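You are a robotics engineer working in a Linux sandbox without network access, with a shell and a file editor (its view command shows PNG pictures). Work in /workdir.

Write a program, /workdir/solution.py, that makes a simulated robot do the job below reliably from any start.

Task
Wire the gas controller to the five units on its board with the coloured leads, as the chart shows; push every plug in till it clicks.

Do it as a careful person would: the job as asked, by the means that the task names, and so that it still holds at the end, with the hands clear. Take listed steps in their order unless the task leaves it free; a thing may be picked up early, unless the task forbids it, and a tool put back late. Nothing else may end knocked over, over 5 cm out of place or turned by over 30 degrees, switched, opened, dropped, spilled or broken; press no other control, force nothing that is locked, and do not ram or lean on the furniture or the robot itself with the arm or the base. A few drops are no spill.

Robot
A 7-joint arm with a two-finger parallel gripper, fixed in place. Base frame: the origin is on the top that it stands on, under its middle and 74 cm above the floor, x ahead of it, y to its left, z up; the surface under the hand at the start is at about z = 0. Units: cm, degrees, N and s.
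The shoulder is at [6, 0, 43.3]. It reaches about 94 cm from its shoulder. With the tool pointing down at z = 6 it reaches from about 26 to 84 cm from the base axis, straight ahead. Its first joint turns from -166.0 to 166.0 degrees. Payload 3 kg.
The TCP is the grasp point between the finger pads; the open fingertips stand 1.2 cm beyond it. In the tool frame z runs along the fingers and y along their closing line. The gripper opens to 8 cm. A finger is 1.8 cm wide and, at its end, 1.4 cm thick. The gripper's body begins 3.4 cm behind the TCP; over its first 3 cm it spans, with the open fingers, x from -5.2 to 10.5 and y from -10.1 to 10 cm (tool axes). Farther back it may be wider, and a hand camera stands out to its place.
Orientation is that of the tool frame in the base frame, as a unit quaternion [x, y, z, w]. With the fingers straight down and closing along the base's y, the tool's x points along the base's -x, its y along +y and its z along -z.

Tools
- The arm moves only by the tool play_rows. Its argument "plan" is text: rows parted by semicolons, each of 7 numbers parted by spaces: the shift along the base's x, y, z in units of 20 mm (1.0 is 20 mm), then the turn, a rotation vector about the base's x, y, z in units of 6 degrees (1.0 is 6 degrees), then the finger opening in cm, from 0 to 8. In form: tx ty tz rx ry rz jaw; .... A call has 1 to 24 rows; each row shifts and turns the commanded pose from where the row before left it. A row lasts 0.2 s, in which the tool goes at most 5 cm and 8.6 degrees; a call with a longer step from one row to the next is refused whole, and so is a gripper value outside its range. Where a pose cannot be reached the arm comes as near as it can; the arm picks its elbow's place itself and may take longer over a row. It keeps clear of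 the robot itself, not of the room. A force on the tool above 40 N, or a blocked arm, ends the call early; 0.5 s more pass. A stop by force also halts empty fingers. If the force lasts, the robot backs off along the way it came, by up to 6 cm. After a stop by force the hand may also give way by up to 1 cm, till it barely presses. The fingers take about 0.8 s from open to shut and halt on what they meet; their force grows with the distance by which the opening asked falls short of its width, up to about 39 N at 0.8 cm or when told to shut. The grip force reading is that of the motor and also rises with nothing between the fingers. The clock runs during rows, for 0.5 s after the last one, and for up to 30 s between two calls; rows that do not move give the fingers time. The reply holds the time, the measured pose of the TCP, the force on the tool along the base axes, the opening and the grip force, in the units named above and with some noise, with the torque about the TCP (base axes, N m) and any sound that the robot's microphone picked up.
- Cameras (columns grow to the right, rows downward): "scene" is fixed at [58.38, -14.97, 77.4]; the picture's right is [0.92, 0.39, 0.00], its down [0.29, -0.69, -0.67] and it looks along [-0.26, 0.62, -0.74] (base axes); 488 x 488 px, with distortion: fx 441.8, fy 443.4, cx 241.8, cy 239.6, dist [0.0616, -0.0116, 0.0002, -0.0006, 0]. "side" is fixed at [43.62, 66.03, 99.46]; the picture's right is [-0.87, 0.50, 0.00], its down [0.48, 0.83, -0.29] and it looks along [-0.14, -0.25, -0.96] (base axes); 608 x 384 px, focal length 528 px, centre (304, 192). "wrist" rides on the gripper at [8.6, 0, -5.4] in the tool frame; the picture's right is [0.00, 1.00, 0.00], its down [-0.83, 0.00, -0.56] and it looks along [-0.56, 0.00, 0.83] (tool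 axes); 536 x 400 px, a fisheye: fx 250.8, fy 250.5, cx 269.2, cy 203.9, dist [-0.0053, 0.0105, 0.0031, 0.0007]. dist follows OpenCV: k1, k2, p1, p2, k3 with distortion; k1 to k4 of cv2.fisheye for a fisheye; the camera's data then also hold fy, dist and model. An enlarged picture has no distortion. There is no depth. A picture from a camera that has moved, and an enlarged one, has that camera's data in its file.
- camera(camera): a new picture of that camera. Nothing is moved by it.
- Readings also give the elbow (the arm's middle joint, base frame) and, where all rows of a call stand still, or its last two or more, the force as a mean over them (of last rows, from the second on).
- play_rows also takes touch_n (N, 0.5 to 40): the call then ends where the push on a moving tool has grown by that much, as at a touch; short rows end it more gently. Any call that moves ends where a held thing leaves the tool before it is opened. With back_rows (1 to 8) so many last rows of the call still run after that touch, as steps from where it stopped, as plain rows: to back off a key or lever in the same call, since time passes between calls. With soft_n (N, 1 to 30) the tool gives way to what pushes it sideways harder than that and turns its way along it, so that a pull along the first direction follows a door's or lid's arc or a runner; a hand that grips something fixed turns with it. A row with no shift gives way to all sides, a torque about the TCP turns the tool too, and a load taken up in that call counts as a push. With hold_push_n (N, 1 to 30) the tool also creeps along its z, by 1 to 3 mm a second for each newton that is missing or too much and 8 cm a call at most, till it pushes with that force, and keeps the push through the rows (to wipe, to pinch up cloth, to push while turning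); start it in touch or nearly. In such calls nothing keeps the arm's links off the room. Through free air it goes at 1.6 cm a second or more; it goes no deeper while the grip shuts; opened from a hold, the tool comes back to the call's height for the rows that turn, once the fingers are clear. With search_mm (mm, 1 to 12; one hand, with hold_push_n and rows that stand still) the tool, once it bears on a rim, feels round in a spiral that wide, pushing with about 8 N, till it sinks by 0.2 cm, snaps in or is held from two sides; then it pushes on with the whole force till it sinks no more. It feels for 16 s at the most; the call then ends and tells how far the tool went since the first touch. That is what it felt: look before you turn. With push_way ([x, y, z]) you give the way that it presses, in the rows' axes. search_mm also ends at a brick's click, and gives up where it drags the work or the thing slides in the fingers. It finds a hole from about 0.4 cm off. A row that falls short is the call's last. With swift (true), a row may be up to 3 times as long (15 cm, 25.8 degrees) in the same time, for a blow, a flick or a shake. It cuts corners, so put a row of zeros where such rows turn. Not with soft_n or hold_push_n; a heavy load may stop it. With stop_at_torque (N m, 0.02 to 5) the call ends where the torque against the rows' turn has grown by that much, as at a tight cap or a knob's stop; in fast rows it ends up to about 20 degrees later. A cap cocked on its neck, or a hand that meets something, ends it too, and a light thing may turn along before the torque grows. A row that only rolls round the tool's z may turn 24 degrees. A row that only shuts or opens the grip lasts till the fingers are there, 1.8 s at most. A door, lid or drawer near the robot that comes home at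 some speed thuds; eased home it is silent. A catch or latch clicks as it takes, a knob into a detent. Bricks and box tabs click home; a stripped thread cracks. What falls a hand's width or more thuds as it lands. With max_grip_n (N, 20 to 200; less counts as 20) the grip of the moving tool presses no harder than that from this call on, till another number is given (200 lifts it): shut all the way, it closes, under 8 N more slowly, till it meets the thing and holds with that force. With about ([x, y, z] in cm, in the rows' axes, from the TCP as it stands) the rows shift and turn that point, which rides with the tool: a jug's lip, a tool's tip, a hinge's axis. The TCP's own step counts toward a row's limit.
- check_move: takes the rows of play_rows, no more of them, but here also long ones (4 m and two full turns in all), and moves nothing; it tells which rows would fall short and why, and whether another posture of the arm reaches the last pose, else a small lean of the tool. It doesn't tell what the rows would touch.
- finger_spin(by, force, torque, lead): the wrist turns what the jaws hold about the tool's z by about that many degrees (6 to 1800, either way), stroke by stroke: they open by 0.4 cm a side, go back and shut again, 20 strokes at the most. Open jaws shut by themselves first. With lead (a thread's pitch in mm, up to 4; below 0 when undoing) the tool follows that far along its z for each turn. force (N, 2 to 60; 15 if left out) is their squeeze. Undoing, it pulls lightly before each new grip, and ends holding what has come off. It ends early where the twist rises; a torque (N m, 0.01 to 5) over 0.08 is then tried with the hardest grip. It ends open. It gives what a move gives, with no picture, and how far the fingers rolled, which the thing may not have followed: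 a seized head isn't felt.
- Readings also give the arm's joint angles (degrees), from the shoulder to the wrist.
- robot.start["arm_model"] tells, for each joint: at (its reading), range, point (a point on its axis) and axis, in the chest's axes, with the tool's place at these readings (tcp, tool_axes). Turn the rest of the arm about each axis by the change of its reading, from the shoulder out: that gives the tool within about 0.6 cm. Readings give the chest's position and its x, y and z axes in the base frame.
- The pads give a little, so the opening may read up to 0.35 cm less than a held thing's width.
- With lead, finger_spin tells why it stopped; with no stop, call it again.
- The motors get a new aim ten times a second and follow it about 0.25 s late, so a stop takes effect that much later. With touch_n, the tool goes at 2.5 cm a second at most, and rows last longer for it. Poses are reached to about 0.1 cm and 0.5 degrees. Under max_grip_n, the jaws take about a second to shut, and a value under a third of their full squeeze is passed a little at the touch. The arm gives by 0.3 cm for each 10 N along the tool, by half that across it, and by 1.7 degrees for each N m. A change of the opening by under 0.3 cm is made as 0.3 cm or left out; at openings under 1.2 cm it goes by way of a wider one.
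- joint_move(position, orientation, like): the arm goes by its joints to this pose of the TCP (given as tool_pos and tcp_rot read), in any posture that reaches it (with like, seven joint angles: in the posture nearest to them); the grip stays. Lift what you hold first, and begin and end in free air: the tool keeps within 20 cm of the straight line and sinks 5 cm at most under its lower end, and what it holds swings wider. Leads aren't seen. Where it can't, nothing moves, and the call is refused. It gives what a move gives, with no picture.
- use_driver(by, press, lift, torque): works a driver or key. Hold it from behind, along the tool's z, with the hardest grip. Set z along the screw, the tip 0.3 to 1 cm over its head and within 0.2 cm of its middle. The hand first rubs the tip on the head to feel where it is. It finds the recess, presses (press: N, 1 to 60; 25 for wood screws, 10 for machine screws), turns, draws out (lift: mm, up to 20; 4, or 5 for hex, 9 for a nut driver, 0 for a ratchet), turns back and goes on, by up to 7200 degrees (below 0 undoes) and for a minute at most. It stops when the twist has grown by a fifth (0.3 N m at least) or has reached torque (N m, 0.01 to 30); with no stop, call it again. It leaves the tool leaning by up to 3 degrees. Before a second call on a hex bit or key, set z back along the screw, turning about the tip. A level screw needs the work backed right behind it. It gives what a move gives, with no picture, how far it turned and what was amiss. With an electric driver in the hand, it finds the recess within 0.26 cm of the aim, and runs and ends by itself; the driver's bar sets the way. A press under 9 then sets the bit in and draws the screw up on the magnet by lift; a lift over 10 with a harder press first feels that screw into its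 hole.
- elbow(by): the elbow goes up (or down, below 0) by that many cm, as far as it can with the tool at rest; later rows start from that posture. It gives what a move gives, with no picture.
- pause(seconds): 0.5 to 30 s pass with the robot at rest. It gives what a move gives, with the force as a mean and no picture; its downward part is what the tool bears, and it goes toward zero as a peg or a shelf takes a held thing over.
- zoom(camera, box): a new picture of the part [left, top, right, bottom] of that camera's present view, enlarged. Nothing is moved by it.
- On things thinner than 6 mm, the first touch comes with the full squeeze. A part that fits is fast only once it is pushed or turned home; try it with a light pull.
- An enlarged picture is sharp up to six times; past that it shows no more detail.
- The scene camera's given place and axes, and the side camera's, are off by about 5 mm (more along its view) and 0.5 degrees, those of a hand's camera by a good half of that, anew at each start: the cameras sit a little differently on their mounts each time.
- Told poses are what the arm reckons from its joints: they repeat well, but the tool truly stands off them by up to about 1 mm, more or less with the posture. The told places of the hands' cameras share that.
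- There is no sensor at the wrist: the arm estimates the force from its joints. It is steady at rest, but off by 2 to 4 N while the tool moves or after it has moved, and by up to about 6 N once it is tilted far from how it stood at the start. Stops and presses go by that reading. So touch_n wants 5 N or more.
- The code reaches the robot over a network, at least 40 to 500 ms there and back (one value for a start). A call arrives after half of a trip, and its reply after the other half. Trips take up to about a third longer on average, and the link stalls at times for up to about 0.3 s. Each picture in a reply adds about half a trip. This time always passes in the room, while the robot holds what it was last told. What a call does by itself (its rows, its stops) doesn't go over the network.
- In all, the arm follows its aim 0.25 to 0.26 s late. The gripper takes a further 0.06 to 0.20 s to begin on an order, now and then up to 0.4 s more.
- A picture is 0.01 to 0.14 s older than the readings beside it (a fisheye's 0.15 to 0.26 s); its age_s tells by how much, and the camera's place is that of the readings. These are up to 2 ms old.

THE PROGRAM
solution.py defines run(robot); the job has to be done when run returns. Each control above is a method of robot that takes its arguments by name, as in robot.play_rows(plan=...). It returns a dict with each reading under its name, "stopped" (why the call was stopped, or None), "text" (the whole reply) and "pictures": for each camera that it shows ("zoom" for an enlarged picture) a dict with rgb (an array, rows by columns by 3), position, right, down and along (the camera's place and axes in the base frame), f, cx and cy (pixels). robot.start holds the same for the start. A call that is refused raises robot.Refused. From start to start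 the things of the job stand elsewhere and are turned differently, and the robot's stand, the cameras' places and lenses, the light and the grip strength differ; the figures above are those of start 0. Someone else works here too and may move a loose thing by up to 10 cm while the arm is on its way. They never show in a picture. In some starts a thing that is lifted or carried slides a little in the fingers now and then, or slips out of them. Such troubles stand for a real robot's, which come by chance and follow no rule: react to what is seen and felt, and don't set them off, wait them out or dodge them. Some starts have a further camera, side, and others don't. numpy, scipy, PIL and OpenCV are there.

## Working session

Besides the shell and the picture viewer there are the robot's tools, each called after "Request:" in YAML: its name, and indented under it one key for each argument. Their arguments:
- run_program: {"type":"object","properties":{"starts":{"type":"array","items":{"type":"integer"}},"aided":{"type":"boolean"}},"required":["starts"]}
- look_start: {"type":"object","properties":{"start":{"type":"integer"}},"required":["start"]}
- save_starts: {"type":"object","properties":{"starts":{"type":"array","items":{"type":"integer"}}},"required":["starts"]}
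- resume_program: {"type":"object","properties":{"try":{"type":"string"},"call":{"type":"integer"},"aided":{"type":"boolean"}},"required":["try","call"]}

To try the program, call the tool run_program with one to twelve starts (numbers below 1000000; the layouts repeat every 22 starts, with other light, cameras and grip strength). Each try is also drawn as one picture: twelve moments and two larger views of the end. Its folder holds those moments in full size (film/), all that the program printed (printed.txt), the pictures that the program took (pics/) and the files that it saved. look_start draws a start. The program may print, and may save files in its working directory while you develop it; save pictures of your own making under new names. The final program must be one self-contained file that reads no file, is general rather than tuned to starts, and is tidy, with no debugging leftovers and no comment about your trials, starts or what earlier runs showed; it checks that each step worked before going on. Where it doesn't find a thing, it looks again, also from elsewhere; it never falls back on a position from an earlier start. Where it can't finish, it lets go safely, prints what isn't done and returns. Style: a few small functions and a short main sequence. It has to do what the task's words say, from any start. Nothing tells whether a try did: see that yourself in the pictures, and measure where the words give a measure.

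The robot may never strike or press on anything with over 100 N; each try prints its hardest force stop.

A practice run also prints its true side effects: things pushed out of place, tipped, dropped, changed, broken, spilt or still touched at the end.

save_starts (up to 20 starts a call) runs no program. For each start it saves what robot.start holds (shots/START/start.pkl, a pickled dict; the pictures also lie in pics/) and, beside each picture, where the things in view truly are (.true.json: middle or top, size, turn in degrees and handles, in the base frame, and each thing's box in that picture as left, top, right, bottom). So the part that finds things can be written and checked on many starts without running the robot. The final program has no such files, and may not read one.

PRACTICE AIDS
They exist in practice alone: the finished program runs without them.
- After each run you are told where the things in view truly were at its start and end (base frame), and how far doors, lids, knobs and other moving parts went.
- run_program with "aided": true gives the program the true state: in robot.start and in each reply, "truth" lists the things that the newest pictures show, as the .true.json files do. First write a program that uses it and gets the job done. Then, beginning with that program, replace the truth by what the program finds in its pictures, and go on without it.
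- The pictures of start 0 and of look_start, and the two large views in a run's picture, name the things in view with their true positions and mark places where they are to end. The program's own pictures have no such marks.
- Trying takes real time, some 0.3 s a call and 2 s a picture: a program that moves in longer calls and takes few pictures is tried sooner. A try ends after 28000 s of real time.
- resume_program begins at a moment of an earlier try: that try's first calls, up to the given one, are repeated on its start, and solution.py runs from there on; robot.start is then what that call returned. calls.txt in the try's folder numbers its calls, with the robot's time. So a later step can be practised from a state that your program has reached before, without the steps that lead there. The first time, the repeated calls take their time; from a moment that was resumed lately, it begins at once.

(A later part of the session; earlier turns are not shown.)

Request:
run_program:
  starts: [22001,24202,26403,28605,30807,33009,35210,37411,39613,41815,44021,46218]

```text
start 22001: the program ran to its end; ended at 1118 s after 632 calls; force stops 0; side effects: none; picture: runs/049_start22001/film.png
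truly, at the start (base frame, cm): white lead middle [35.1, 40.1, 0.3]; white plug middle [35.9, 16.2, 0.8], turned -179.0 degrees; white plug middle [32.0, 63.7, 0.8], turned 12.0 degrees; green lead middle [38.2, 51.5, 0.3]; green plug middle [44.5, 28.4, 0.8], turned -160.0 degrees; green plug middle [33.5, 75.0, 0.8], turned 13.0 degrees; blue lead middle [25.8, 44.1, 0.3]; blue plug middle [25.8, 20.2, 0.8], turned -180.0 degrees; blue plug middle [25.8, 68.0, 0.8], turned 0.0 degrees; red lead middle [30.1, 44.9, 0.3]; red plug middle [29.9, 21.0, 0.8], turned 179.0 degrees; red plug middle [30.4, 68.8, 0.8], turned 0.0 degrees; yellow lead middle [43.7, 49.2, 0.4]; yellow plug middle [37.3, 26.7, 0.8], turned 157.0 degrees; yellow plug middle [44.6, 72.9, 0.8], turned 2.0 degrees
truly, at the end (base frame, cm): white lead middle [31.4, 34.0, 1.5]; white plug middle [21.1, 19.5, 3.4], turned 92.0 degrees; white plug middle [21.2, 41.8, 3.4], turned 92.0 degrees; green lead middle [33.6, 34.5, 1.5]; green plug middle [21.2, 28.5, 3.4], turned 90.0 degrees; green plug middle [21.1, 38.6, 3.4], turned 91.0 degrees; blue lead middle [33.0, 52.4, 1.5]; blue plug middle [21.3, 48.1, 3.5], turned 87.0 degrees; blue plug middle [21.1, 60.0, 3.4], turned 90.0 degrees; red lead middle [32.3, 54.2, 1.3]; red plug middle [21.2, 45.0, 3.4], turned 90.0 degrees; red plug middle [21.1, 67.5, 3.4], turned 89.0 degrees; yellow lead middle [32.6, 62.3, 1.6]; yellow plug middle [21.1, 51.4, 3.4], turned 90.0 degrees; yellow plug middle [21.1, 75.0, 3.4], turned 89.0 degrees
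All five leads are connected.

start 24202: the program ran to its end; ended at 1466 s after 784 calls; force stops 0; side effects: none; picture: runs/049_start24202/film.png
truly, at the start (base frame, cm): white lead middle [32.1, 32.5, 0.3]; white plug middle [32.2, 8.6, 0.8], turned -180.0 degrees; white plug middle [32.1, 56.4, 0.8], turned 0.0 degrees; green lead middle [43.3, 43.6, 0.3]; green plug middle [42.7, 19.7, 0.8], turned 179.0 degrees; green plug middle [43.9, 67.5, 0.8], turned -1.0 degrees; blue lead middle [23.9, 34.5, 0.5]; blue plug middle [20.6, 10.9, 0.8], turned 174.0 degrees; blue plug middle [26.1, 58.0, 0.8], turned 4.0 degrees; red lead middle [23.6, 51.3, 0.3]; red plug middle [23.5, 27.4, 0.8], turned 176.0 degrees; red plug middle [24.1, 75.1, 0.8], turned 0.0 degrees; yellow lead middle [38.5, 40.3, 0.3]; yellow plug middle [37.0, 16.4, 0.8], turned 176.0 degrees; yellow plug middle [40.0, 64.1, 0.8], turned -4.0 degrees; wiring chart middle [-6.5, 44.6, 13.3], turned 93.0 degrees
truly, at the end (base frame, cm): white lead middle [31.3, 33.9, 1.5]; white plug middle [21.1, 19.6, 3.4], turned 92.0 degrees; white plug middle [21.2, 41.8, 3.4], turned 92.0 degrees; green lead middle [33.6, 32.3, 1.6]; green plug middle [21.1, 28.4, 3.4], turned 89.0 degrees; green plug middle [21.1, 38.6, 3.4], turned 89.0 degrees; blue lead middle [33.0, 51.4, 1.6]; blue plug middle [21.1, 48.1, 3.4], turned 88.0 degrees; blue plug middle [21.1, 60.1, 3.4], turned 92.0 degrees; red lead middle [32.3, 54.3, 1.6]; red plug middle [21.2, 45.0, 3.4], turned 90.0 degrees; red plug middle [21.1, 67.4, 3.4], turned 88.0 degrees; yellow lead middle [32.7, 62.5, 1.7]; yellow plug middle [21.1, 51.4, 3.4], turned 91.0 degrees; yellow plug middle [21.2, 74.9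, 3.4], turned 88.0 degrees
Warning: a lead slipped out of the fingers.
All five leads are connected.

start 26403: the program ran to its end; ended at 1296 s after 577 calls; force stops 0; side effects: none; picture: runs/049_start26403/film.png
truly, at the start (base frame, cm): white lead middle [34.0, 39.9, 0.3]; white plug middle [34.2, 16.0, 0.8], turned -179.0 degrees; white plug middle [33.7, 63.8, 0.8], turned 1.0 degrees; green lead middle [41.8, 31.2, 0.3]; green plug middle [43.2, 7.4, 0.8], turned -177.0 degrees; green plug middle [40.3, 55.1, 0.8], turned 3.0 degrees; blue lead middle [24.7, 45.2, 0.3]; blue plug middle [24.5, 21.3, 0.8], turned 179.0 degrees; blue plug middle [25.0, 69.1, 0.8], turned -1.0 degrees; red lead middle [30.3, 50.8, 0.3]; red plug middle [30.0, 27.0, 0.8], turned 179.0 degrees; red plug middle [30.7, 74.7, 0.8], turned -1.0 degrees; yellow lead middle [38.1, 46.8, 0.3]; yellow plug middle [36.6, 22.9, 0.8], turned 176.0 degrees; yellow plug middle [39.6, 70.6, 0.8], turned -4.0 degrees
truly, at the end (base frame, cm): white lead middle [30.2, 34.2, 1.6]; white plug middle [21.1, 19.5, 3.4], turned 92.0 degrees; white plug middle [21.1, 41.8, 3.4], turned 92.0 degrees; green lead middle [33.6, 32.3, 1.7]; green plug middle [21.2, 28.4, 3.4], turned 89.0 degrees; green plug middle [21.2, 38.6, 3.5], turned 89.0 degrees; blue lead middle [33.1, 51.8, 1.5]; blue plug middle [21.2, 48.1, 3.4], turned 88.0 degrees; blue plug middle [21.1, 60.0, 3.4], turned 90.0 degrees; red lead middle [32.1, 54.0, 1.3]; red plug middle [21.2, 45.0, 3.4], turned 91.0 degrees; red plug middle [21.1, 67.5, 3.4], turned 89.0 degrees; yellow lead middle [32.6, 62.6, 1.6]; yellow plug middle [21.1, 51.4, 3.4], turned 91.0 degrees; yellow plug middle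 [21.1, 75.0, 3.4], turned 89.0 degrees
Warning: a lead slipped out of the fingers.
All five leads are connected.

start 28605: the program ran to its end; ended at 936 s after 457 calls; force stops 0; side effects: none; picture: runs/049_start28605/film.png
truly, at the start (base frame, cm): white lead middle [34.4, 39.6, 0.3]; white plug middle [33.8, 15.7, 0.8], turned 179.0 degrees; white plug middle [34.9, 63.5, 0.8], turned -1.0 degrees; green lead middle [43.8, 36.2, 0.3]; green plug middle [44.6, 12.4, 0.8], turned -178.0 degrees; green plug middle [43.0, 60.1, 0.8], turned 2.0 degrees; blue lead middle [24.4, 43.3, 0.3]; blue plug middle [23.4, 19.4, 0.8], turned 177.0 degrees; blue plug middle [25.5, 67.2, 0.8], turned -3.0 degrees; red lead middle [31.8, 47.4, 0.3]; red plug middle [30.6, 23.5, 0.8], turned 177.0 degrees; red plug middle [33.0, 71.2, 0.8], turned -3.0 degrees; yellow lead middle [38.8, 45.4, 0.3]; yellow plug middle [38.2, 21.5, 0.8], turned 179.0 degrees; yellow plug middle [39.4, 69.3, 0.8], turned -1.0 degrees
truly, at the end (base frame, cm): white lead middle [32.6, 31.9, 1.4]; white plug middle [21.1, 19.5, 3.4], turned 90.0 degrees; white plug middle [21.1, 41.8, 3.4], turned 92.0 degrees; green lead middle [33.6, 32.3, 1.7]; green plug middle [21.2, 28.5, 3.4], turned 89.0 degrees; green plug middle [21.2, 38.6, 3.5], turned 88.0 degrees; blue lead middle [33.7, 54.3, 1.6]; blue plug middle [21.2, 48.1, 3.4], turned 88.0 degrees; blue plug middle [21.2, 60.0, 3.4], turned 92.0 degrees; red lead middle [32.7, 55.3, 1.4]; red plug middle [21.2, 45.1, 3.4], turned 92.0 degrees; red plug middle [21.1, 67.4, 3.4], turned 88.0 degrees; yellow lead middle [32.7, 62.7, 1.8]; yellow plug middle [21.1, 51.4, 3.4], turned 91.0 degrees; yellow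 plug middle [21.1, 75.0, 3.4], turned 89.0 degrees
All five leads are connected.

start 30807: the program ran to its end; ended at 1109 s after 513 calls; force stops 0; side effects: none; picture: runs/049_start30807/film.png
truly, at the start (base frame, cm): white lead middle [58.8, -34.5, 0.3]; white plug middle [34.9, -34.9, 0.8], turned 91.0 degrees; white plug middle [82.6, -34.0, 0.8], turned -89.0 degrees; green lead middle [44.1, -40.5, 0.3]; green plug middle [20.2, -39.4, 0.8], turned 87.0 degrees; green plug middle [67.9, -42.7, 0.8], turned -95.0 degrees; blue lead middle [53.6, -23.9, 0.3]; blue plug middle [29.7, -23.6, 0.8], turned 89.0 degrees; blue plug middle [77.5, -24.1, 0.8], turned -91.0 degrees; red lead middle [51.8, -28.7, 0.3]; red plug middle [27.9, -28.9, 0.8], turned 90.0 degrees; red plug middle [75.7, -28.6, 0.8], turned -90.0 degrees; yellow lead middle [52.7, -41.3, 0.4]; yellow plug middle [30.3, -43.9, 0.8], turned 76.0 degrees; yellow plug middle [75.2, -35.6, 0.8], turned -88.0 degrees
truly, at the end (base frame, cm): white lead middle [39.2, -29.9, 1.6]; white plug middle [24.5, -21.1, 3.4], turned 0.0 degrees; white plug middle [46.8, -21.2, 3.4], turned -178.0 degrees; green lead middle [37.3, -33.6, 1.7]; green plug middle [33.5, -21.1, 3.4], turned -1.0 degrees; green plug middle [43.6, -21.1, 3.4], turned 0.0 degrees; blue lead middle [53.8, -31.0, 1.9]; blue plug middle [53.1, -21.2, 3.5], turned -3.0 degrees; blue plug middle [65.0, -21.1, 3.4], turned -1.0 degrees; red lead middle [59.0, -32.0, 1.2]; red plug middle [50.0, -21.2, 3.4], turned 1.0 degrees; red plug middle [72.5, -21.1, 3.4], turned -1.0 degrees; yellow lead middle [67.5, -32.6, 1.6]; yellow plug middle [56.4, -21.2, 3.4], turned 0.0 degrees; yellow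 plug middle [80.0, -21.2, 3.4], turned 0.0 degrees
All five leads are connected.

start 33009: the program ran to its end; ended at 1137 s after 598 calls; force stops 0; side effects: none; picture: runs/049_start33009/film.png
truly, at the start (base frame, cm): white lead middle [35.0, 39.9, 0.3]; white plug middle [37.2, 16.1, 0.8], turned -177.0 degrees; white plug middle [30.0, 63.2, 0.8], turned 15.0 degrees; green lead middle [37.4, 53.5, 0.3]; green plug middle [40.5, 29.8, 0.8], turned -173.0 degrees; green plug middle [34.3, 77.2, 0.8], turned 7.0 degrees; blue lead middle [26.6, 53.8, 0.4]; blue plug middle [25.6, 30.2, 0.8], turned -179.0 degrees; blue plug middle [28.5, 77.5, 0.8], turned 0.0 degrees; red lead middle [24.5, 43.2, 0.4]; red plug middle [23.9, 19.4, 0.8], turned -178.0 degrees; red plug middle [26.5, 67.0, 0.8], turned -9.0 degrees; yellow lead middle [30.5, 46.3, 0.3]; yellow plug middle [28.2, 22.5, 0.8], turned 174.0 degrees; yellow plug middle [32.9, 70.1, 0.8], turned -6.0 degrees
truly, at the end (base frame, cm): white lead middle [30.4, 35.0, 1.5]; white plug middle [21.1, 19.5, 3.4], turned 90.0 degrees; white plug middle [21.1, 41.8, 3.4], turned 92.0 degrees; green lead middle [33.6, 32.6, 1.6]; green plug middle [21.1, 28.5, 3.4], turned 89.0 degrees; green plug middle [21.1, 38.6, 3.4], turned 89.0 degrees; blue lead middle [33.3, 53.3, 1.6]; blue plug middle [21.2, 48.2, 3.4], turned 89.0 degrees; blue plug middle [21.1, 60.0, 3.4], turned 90.0 degrees; red lead middle [32.4, 54.7, 1.4]; red plug middle [21.2, 45.1, 3.4], turned 92.0 degrees; red plug middle [21.1, 67.5, 3.4], turned 89.0 degrees; yellow lead middle [29.3, 58.5, 1.5]; yellow plug middle [21.1, 51.3, 3.4], turned 88.0 degrees; yellow plug middle [21.1, 74.9,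 3.4], turned 89.0 degrees
Warning: a lead slipped out of the fingers.
All five leads are connected.

start 35210: the program ran to its end; ended at 910 s after 441 calls; force stops 0; side effects: none; picture: runs/049_start35210/film.png
truly, at the start (base frame, cm): white lead middle [26.7, 35.9, 0.3]; white plug middle [27.4, 12.1, 0.8], turned 178.0 degrees; white plug middle [22.6, 59.2, 0.8], turned 11.0 degrees; green lead middle [39.2, 35.2, 0.3]; green plug middle [36.2, 11.5, 0.8], turned 173.0 degrees; green plug middle [42.3, 58.9, 0.8], turned -7.0 degrees; blue lead middle [25.1, 45.9, 0.4]; blue plug middle [23.2, 22.3, 0.8], turned -177.0 degrees; blue plug middle [24.6, 69.1, 0.8], turned 15.0 degrees; red lead middle [30.5, 48.0, 0.3]; red plug middle [29.1, 24.1, 0.8], turned 177.0 degrees; red plug middle [31.9, 71.8, 0.8], turned -3.0 degrees; yellow lead middle [42.2, 42.7, 0.3]; yellow plug middle [39.3, 19.0, 0.8], turned 173.0 degrees; yellow plug middle [45.1, 66.5, 0.8], turned -7.0 degrees; wiring chart middle [-4.5, 54.3, 13.3], turned 96.0 degrees
truly, at the end (base frame, cm): white lead middle [31.4, 34.1, 1.5]; white plug middle [21.2, 19.6, 3.4], turned 93.0 degrees; white plug middle [21.2, 41.8, 3.4], turned 92.0 degrees; green lead middle [33.7, 33.2, 1.6]; green plug middle [21.1, 28.5, 3.4], turned 89.0 degrees; green plug middle [21.1, 38.6, 3.4], turned 90.0 degrees; blue lead middle [33.2, 52.4, 1.5]; blue plug middle [21.2, 48.1, 3.4], turned 88.0 degrees; blue plug middle [21.1, 60.0, 3.4], turned 91.0 degrees; red lead middle [32.3, 54.4, 1.3]; red plug middle [21.2, 45.0, 3.4], turned 91.0 degrees; red plug middle [21.1, 67.5, 3.4], turned 89.0 degrees; yellow lead middle [32.6, 62.4, 1.6]; yellow plug middle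 [21.1, 51.4, 3.4], turned 91.0 degrees; yellow plug middle [21.2, 75.0, 3.4], turned 89.0 degrees
All five leads are connected.

start 37411: the program ran to its end; ended at 1379 s after 628 calls; force stops 0; side effects: none; picture: runs/049_start37411/film.png
truly, at the start (base frame, cm): white lead middle [32.9, 37.2, 0.3]; white plug middle [33.8, 13.3, 0.8], turned -178.0 degrees; white plug middle [32.2, 61.1, 0.8], turned 0.0 degrees; green lead middle [43.5, 49.8, 0.3]; green plug middle [42.3, 26.0, 0.8], turned 176.0 degrees; green plug middle [44.8, 73.5, 0.8], turned -10.0 degrees; blue lead middle [24.0, 48.3, 0.3]; blue plug middle [24.5, 24.4, 0.8], turned -179.0 degrees; blue plug middle [23.6, 72.2, 0.8], turned 1.0 degrees; red lead middle [30.9, 53.9, 0.3]; red plug middle [28.5, 30.2, 0.8], turned 173.0 degrees; red plug middle [33.9, 77.5, 0.8], turned -10.0 degrees; yellow lead middle [41.9, 43.9, 0.4]; yellow plug middle [39.6, 20.2, 0.8], turned 177.0 degrees; yellow plug middle [48.1, 66.7, 0.8], turned -22.0 degrees; wiring chart middle [-6.0, 53.5, 13.3], turned 89.0 degrees
truly, at the end (base frame, cm): white lead middle [30.0, 35.2, 1.5]; white plug middle [21.2, 19.6, 3.4], turned 93.0 degrees; white plug middle [21.1, 41.8, 3.4], turned 91.0 degrees; green lead middle [27.2, 41.2, 3.6]; green plug middle [21.1, 28.6, 3.4], turned 92.0 degrees; green plug middle [21.1, 38.6, 3.4], turned 92.0 degrees; blue lead middle [33.5, 54.0, 1.5]; blue plug middle [21.2, 48.1, 3.4], turned 88.0 degrees; blue plug middle [21.1, 60.0, 3.4], turned 91.0 degrees; red lead middle [30.4, 56.2, 1.6]; red plug middle [21.2, 45.0, 3.4], turned -89.0 degrees; red plug middle [21.1, 67.4, 3.4], turned 88.0 degrees; yellow lead middle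 [31.3, 60.7, 1.5]; yellow plug middle [21.1, 51.4, 3.4], turned 90.0 degrees; yellow plug middle [21.1, 75.0, 3.4], turned 89.0 degrees
All five leads are connected.

start 39613: the program ran to its end; ended at 1066 s after 521 calls; force stops 0; side effects: none; picture: runs/049_start39613/film.png
truly, at the start (base frame, cm): white lead middle [35.9, 33.0, 0.3]; white plug middle [33.7, 9.4, 0.8], turned 177.0 degrees; white plug middle [34.6, 56.4, 0.8], turned 16.0 degrees; green lead middle [43.8, 40.0, 0.3]; green plug middle [40.6, 16.3, 0.8], turned 172.0 degrees; green plug middle [47.0, 63.6, 0.8], turned -8.0 degrees; blue lead middle [25.6, 44.7, 0.3]; blue plug middle [25.2, 20.8, 0.8], turned 179.0 degrees; blue plug middle [25.9, 68.6, 0.8], turned -1.0 degrees; red lead middle [29.7, 53.7, 0.3]; red plug middle [30.3, 29.8, 0.8], turned -178.0 degrees; red plug middle [29.0, 77.6, 0.8], turned 2.0 degrees; yellow lead middle [32.5, 41.3, 0.9]; yellow plug middle [31.3, 17.8, 0.9], turned -170.0 degrees; yellow plug middle [38.7, 64.1, 0.8], turned -12.0 degrees; wiring chart middle [-6.2, 51.1, 13.3], turned 92.0 degrees
truly, at the end (base frame, cm): white lead middle [32.8, 31.2, 1.5]; white plug middle [21.2, 19.5, 3.4], turned 90.0 degrees; white plug middle [21.1, 41.9, 3.4], turned 92.0 degrees; green lead middle [33.6, 32.5, 1.7]; green plug middle [21.1, 28.5, 3.4], turned 89.0 degrees; green plug middle [21.1, 38.6, 3.4], turned 89.0 degrees; blue lead middle [33.6, 53.3, 1.5]; blue plug middle [21.2, 48.1, 3.5], turned 87.0 degrees; blue plug middle [21.1, 60.0, 3.4], turned 91.0 degrees; red lead middle [32.6, 55.1, 1.8]; red plug middle [21.1, 45.1, 3.4], turned 92.0 degrees; red plug middle [21.1, 67.5, 3.4], turned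 91.0 degrees; yellow lead middle [32.7, 62.7, 1.8]; yellow plug middle [21.1, 51.4, 3.4], turned 91.0 degrees; yellow plug middle [21.1, 75.0, 3.4], turned 89.0 degrees
All five leads are connected.

start 41815: the program ran to its end; ended at 1010 s after 519 calls; force stops 0; side effects: none; picture: runs/049_start41815/film.png
truly, at the start (base frame, cm): white lead middle [32.0, 39.7, 0.3]; white plug middle [30.7, 15.8, 0.8], turned 177.0 degrees; white plug middle [33.2, 63.6, 0.8], turned -2.0 degrees; green lead middle [36.3, 31.9, 0.3]; green plug middle [30.6, 8.7, 0.8], turned 166.0 degrees; green plug middle [41.9, 55.1, 0.8], turned -14.0 degrees; blue lead middle [24.4, 45.2, 0.3]; blue plug middle [24.1, 21.3, 0.8], turned 179.0 degrees; blue plug middle [24.6, 69.1, 0.8], turned -1.0 degrees; red lead middle [31.8, 54.4, 0.3]; red plug middle [29.3, 30.7, 0.8], turned 173.0 degrees; red plug middle [34.7, 78.1, 0.8], turned -6.0 degrees; yellow lead middle [33.9, 46.8, 0.4]; yellow plug middle [28.0, 24.0, 0.8], turned 156.0 degrees; yellow plug middle [37.1, 70.4, 0.8], turned -8.0 degrees; wiring chart middle [-6.9, 48.3, 13.3], turned 89.0 degrees
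truly, at the end (base frame, cm): white lead middle [32.1, 33.0, 1.5]; white plug middle [21.1, 19.5, 3.4], turned 91.0 degrees; white plug middle [21.1, 41.8, 3.4], turned 92.0 degrees; green lead middle [33.6, 32.7, 1.7]; green plug middle [21.1, 28.5, 3.4], turned 89.0 degrees; green plug middle [21.1, 38.6, 3.4], turned 90.0 degrees; blue lead middle [33.6, 54.0, 1.7]; blue plug middle [21.2, 48.1, 3.4], turned 88.0 degrees; blue plug middle [21.1, 60.1, 3.4], turned 92.0 degrees; red lead middle [32.5, 54.7, 1.4]; red plug middle [21.2, 45.0, 3.4], turned 91.0 degrees; red plug middle [21.2, 67.4, 3.4], turned 88.0 degrees; yellow lead middle [32.6, 62.3, 1.6]; yellow plug middle [21.1, 51.4, 3.4], turned 91.0 degrees; yellow plug middle [21.2, 74.9, 3.4], turned 89.0 degrees
All five leads are connected.

start 44021: the program ran to its end; ended at 1338 s after 679 calls; force stops 0; side effects: none; picture: runs/049_start44021/film.png
truly, at the start (base frame, cm): white lead middle [28.1, 29.1, 0.4]; white plug middle [33.7, 5.9, 0.8], turned -168.0 degrees; white plug middle [22.2, 52.4, 0.8], turned 14.0 degrees; green lead middle [45.6, 44.6, 0.3]; green plug middle [42.6, 20.9, 0.8], turned 173.0 degrees; green plug middle [48.7, 68.3, 0.8], turned -7.0 degrees; blue lead middle [24.0, 37.2, 0.3]; blue plug middle [24.9, 13.4, 0.8], turned -178.0 degrees; blue plug middle [22.9, 61.1, 0.8], turned 4.0 degrees; red lead middle [30.1, 53.3, 0.4]; red plug middle [30.3, 29.4, 0.8], turned 178.0 degrees; red plug middle [30.2, 77.1, 0.8], turned 0.0 degrees; yellow lead middle [31.4, 38.3, 0.5]; yellow plug middle [27.3, 15.3, 0.8], turned 156.0 degrees; yellow plug middle [31.9, 62.2, 0.8], turned -1.0 degrees
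truly, at the end (base frame, cm): white lead middle [32.7, 31.7, 1.5]; white plug middle [21.1, 19.5, 3.4], turned 89.0 degrees; white plug middle [21.1, 41.8, 3.4], turned 92.0 degrees; green lead middle [33.6, 32.3, 1.6]; green plug middle [21.1, 28.5, 3.4], turned 89.0 degrees; green plug middle [21.1, 38.6, 3.4], turned 90.0 degrees; blue lead middle [31.9, 53.1, 1.8]; blue plug middle [21.2, 48.1, 3.4], turned 87.0 degrees; blue plug middle [21.1, 60.0, 3.4], turned 91.0 degrees; red lead middle [32.6, 56.4, 1.7]; red plug middle [21.1, 45.1, 3.4], turned 92.0 degrees; red plug middle [21.1, 67.5, 3.4], turned 90.0 degrees; yellow lead middle [30.4, 59.1, 1.5]; yellow plug middle [21.1, 51.3, 3.4], turned 88.0 degrees; yellow plug middle [21.1, 74.9, 3.4], turned 88.0 degrees
All five leads are connected.

start 46218: the program ran to its end; ended at 2094 s after 1178 calls; force stops 0; side effects: none; picture: runs/049_start46218/film.png
truly, at the start (base frame, cm): white lead middle [34.6, 41.1, 0.3]; white plug middle [33.6, 17.2, 0.8], turned 178.0 degrees; white plug middle [35.6, 64.9, 0.8], turned -2.0 degrees; green lead middle [45.3, 45.1, 0.3]; green plug middle [43.4, 21.3, 0.8], turned 176.0 degrees; green plug middle [47.1, 68.9, 0.8], turned -4.0 degrees; blue lead middle [23.9, 55.2, 0.7]; blue plug middle [21.7, 31.3, 0.9], turned 94.0 degrees; blue plug middle [25.0, 79.1, 0.9], turned 37.0 degrees; red lead middle [28.2, 48.7, 0.3]; red plug middle [29.2, 24.8, 0.8], turned -178.0 degrees; red plug middle [27.2, 72.6, 0.8], turned 2.0 degrees; yellow lead middle [24.2, 35.0, 0.4]; yellow plug middle [24.4, 11.1, 0.8], turned -177.0 degrees; yellow plug middle [25.7, 58.7, 1.1], turned -7.0 degrees; wiring chart middle [-4.9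, 53.8, 13.3], turned 92.0 degrees
truly, at the end (base frame, cm): white lead middle [32.8, 31.4, 1.4]; white plug middle [21.1, 19.5, 3.4], turned 90.0 degrees; white plug middle [21.1, 41.8, 3.4], turned 91.0 degrees; green lead middle [33.6, 32.4, 1.6]; green plug middle [21.1, 28.5, 3.4], turned 89.0 degrees; green plug middle [21.1, 38.6, 3.4], turned 90.0 degrees; blue lead middle [33.0, 51.8, 1.4]; blue plug middle [21.2, 48.3, 3.4], turned 93.0 degrees; blue plug middle [21.1, 60.0, 3.4], turned 89.0 degrees; red lead middle [31.5, 53.6, 1.4]; red plug middle [21.2, 45.0, 3.4], turned 92.0 degrees; red plug middle [21.1, 67.5, 3.4], turned 91.0 degrees; yellow lead middle [31.1, 60.1, 1.5]; yellow plug middle [21.2, 51.3, 3.4], turned 88.0 degrees; yellow plug middle [21.1, 75.0, 3.4], turned 89.0 degrees
All five leads are connected.
```

```bash
cd /workdir && python - <<'E'
import glob,cv2,numpy as np
rows=[]
for s in (37411,30807):
    fs=sorted(glob.glob(f'runs/049_start{s}/pics/*.png')+glob.glob(f'runs/049_start{s}/pics/*.jpg'))[-10:]
    print(fs)
    ims=[cv2.resize(cv2.imread(f),(260,260),interpolation=cv2.INTER_AREA) for f in fs]
    rows+= [np.hstack(ims[:5]),np.hstack(ims[5:])]
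cv2.imwrite('v.png',(255*(np.vstack(rows)/255.)**.8).astype(np.uint8))
E
cmp solution.py final_v2.py && cmp solution.py runs/049_start22001/solution.py && echo same; cat runs/049_start*/printed.txt | sort | uniq -c
```

```text
['runs/049_start37411/pics/666_zoom.png', 'runs/049_start37411/pics/668_zoom.png', 'runs/049_start37411/pics/670_zoom.png', 'runs/049_start37411/pics/672_zoom.png', 'runs/049_start37411/pics/674_zoom.png', 'runs/049_start37411/pics/676_zoom.png', 'runs/049_start37411/pics/678_zoom.png', 'runs/049_start37411/pics/680_zoom.png', 'runs/049_start37411/pics/682_zoom.png', 'runs/049_start37411/pics/684_zoom.png']
['runs/049_start30807/pics/547_zoom.png', 'runs/049_start30807/pics/549_zoom.png', 'runs/049_start30807/pics/551_zoom.png', 'runs/049_start30807/pics/553_zoom.png', 'runs/049_start30807/pics/555_zoom.png', 'runs/049_start30807/pics/557_zoom.png', 'runs/049_start30807/pics/559_zoom.png', 'runs/049_start30807/pics/561_zoom.png', 'runs/049_start30807/pics/563_zoom.png', 'runs/049_start30807/pics/565_zoom.png']
same
     12 All five leads are connected.
      3 Warning: a lead slipped out of the fingers.
```

View /workdir/v.png

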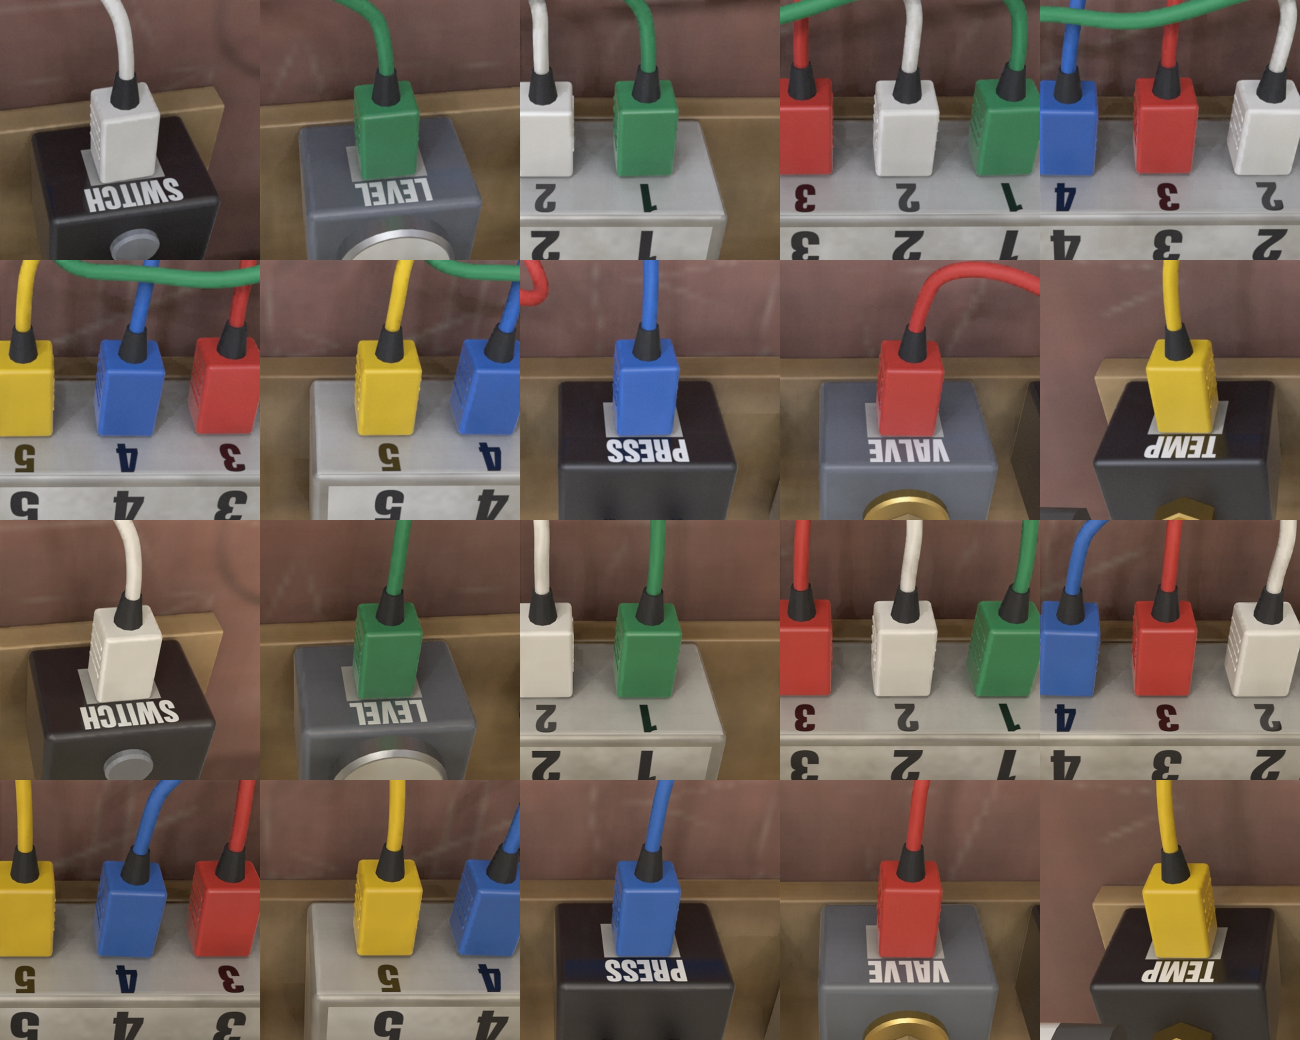

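View /workdir/runs/049_start37411/film.png

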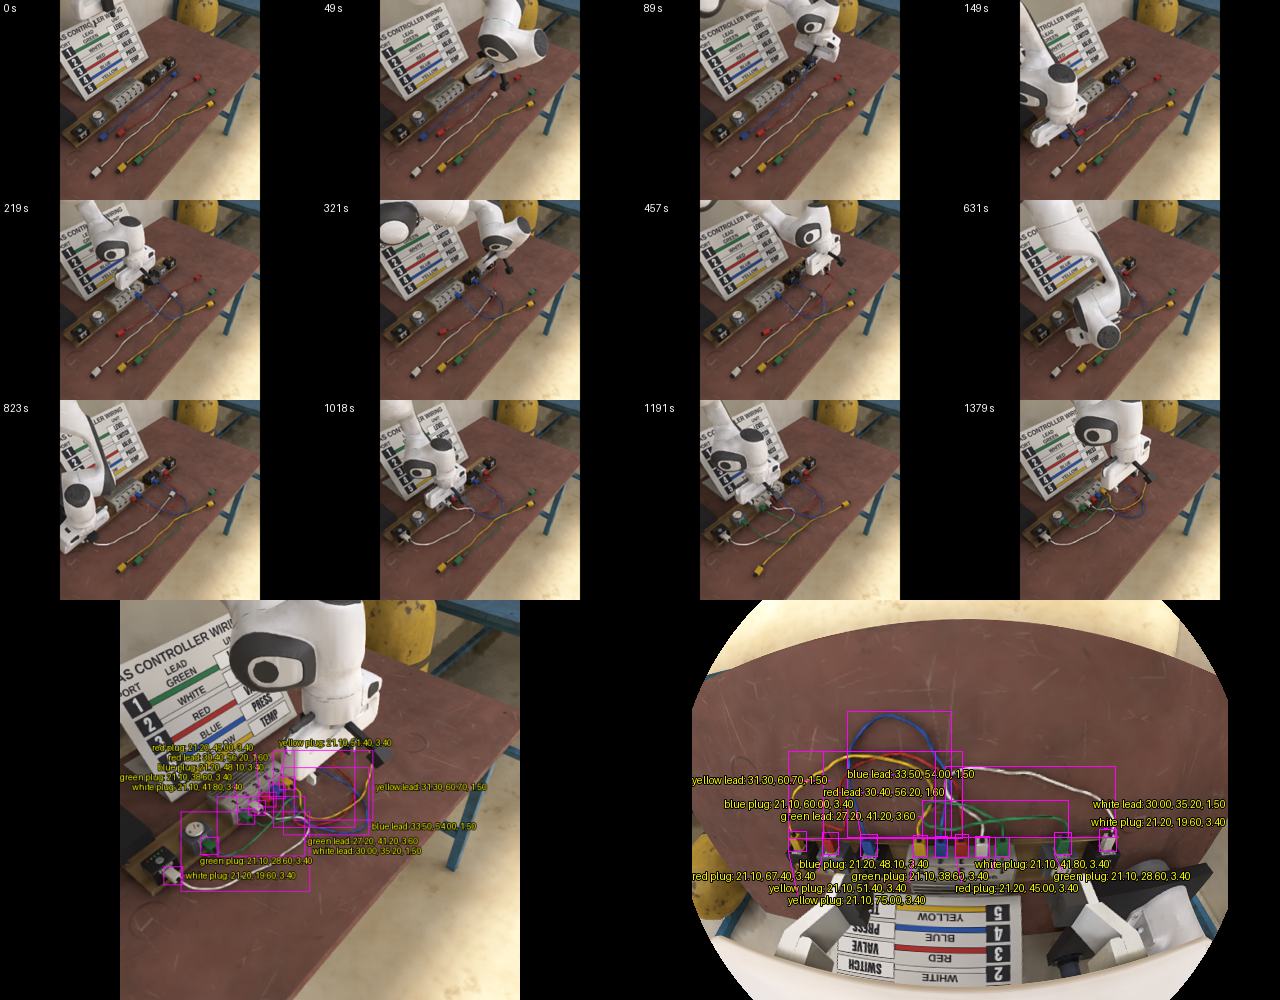

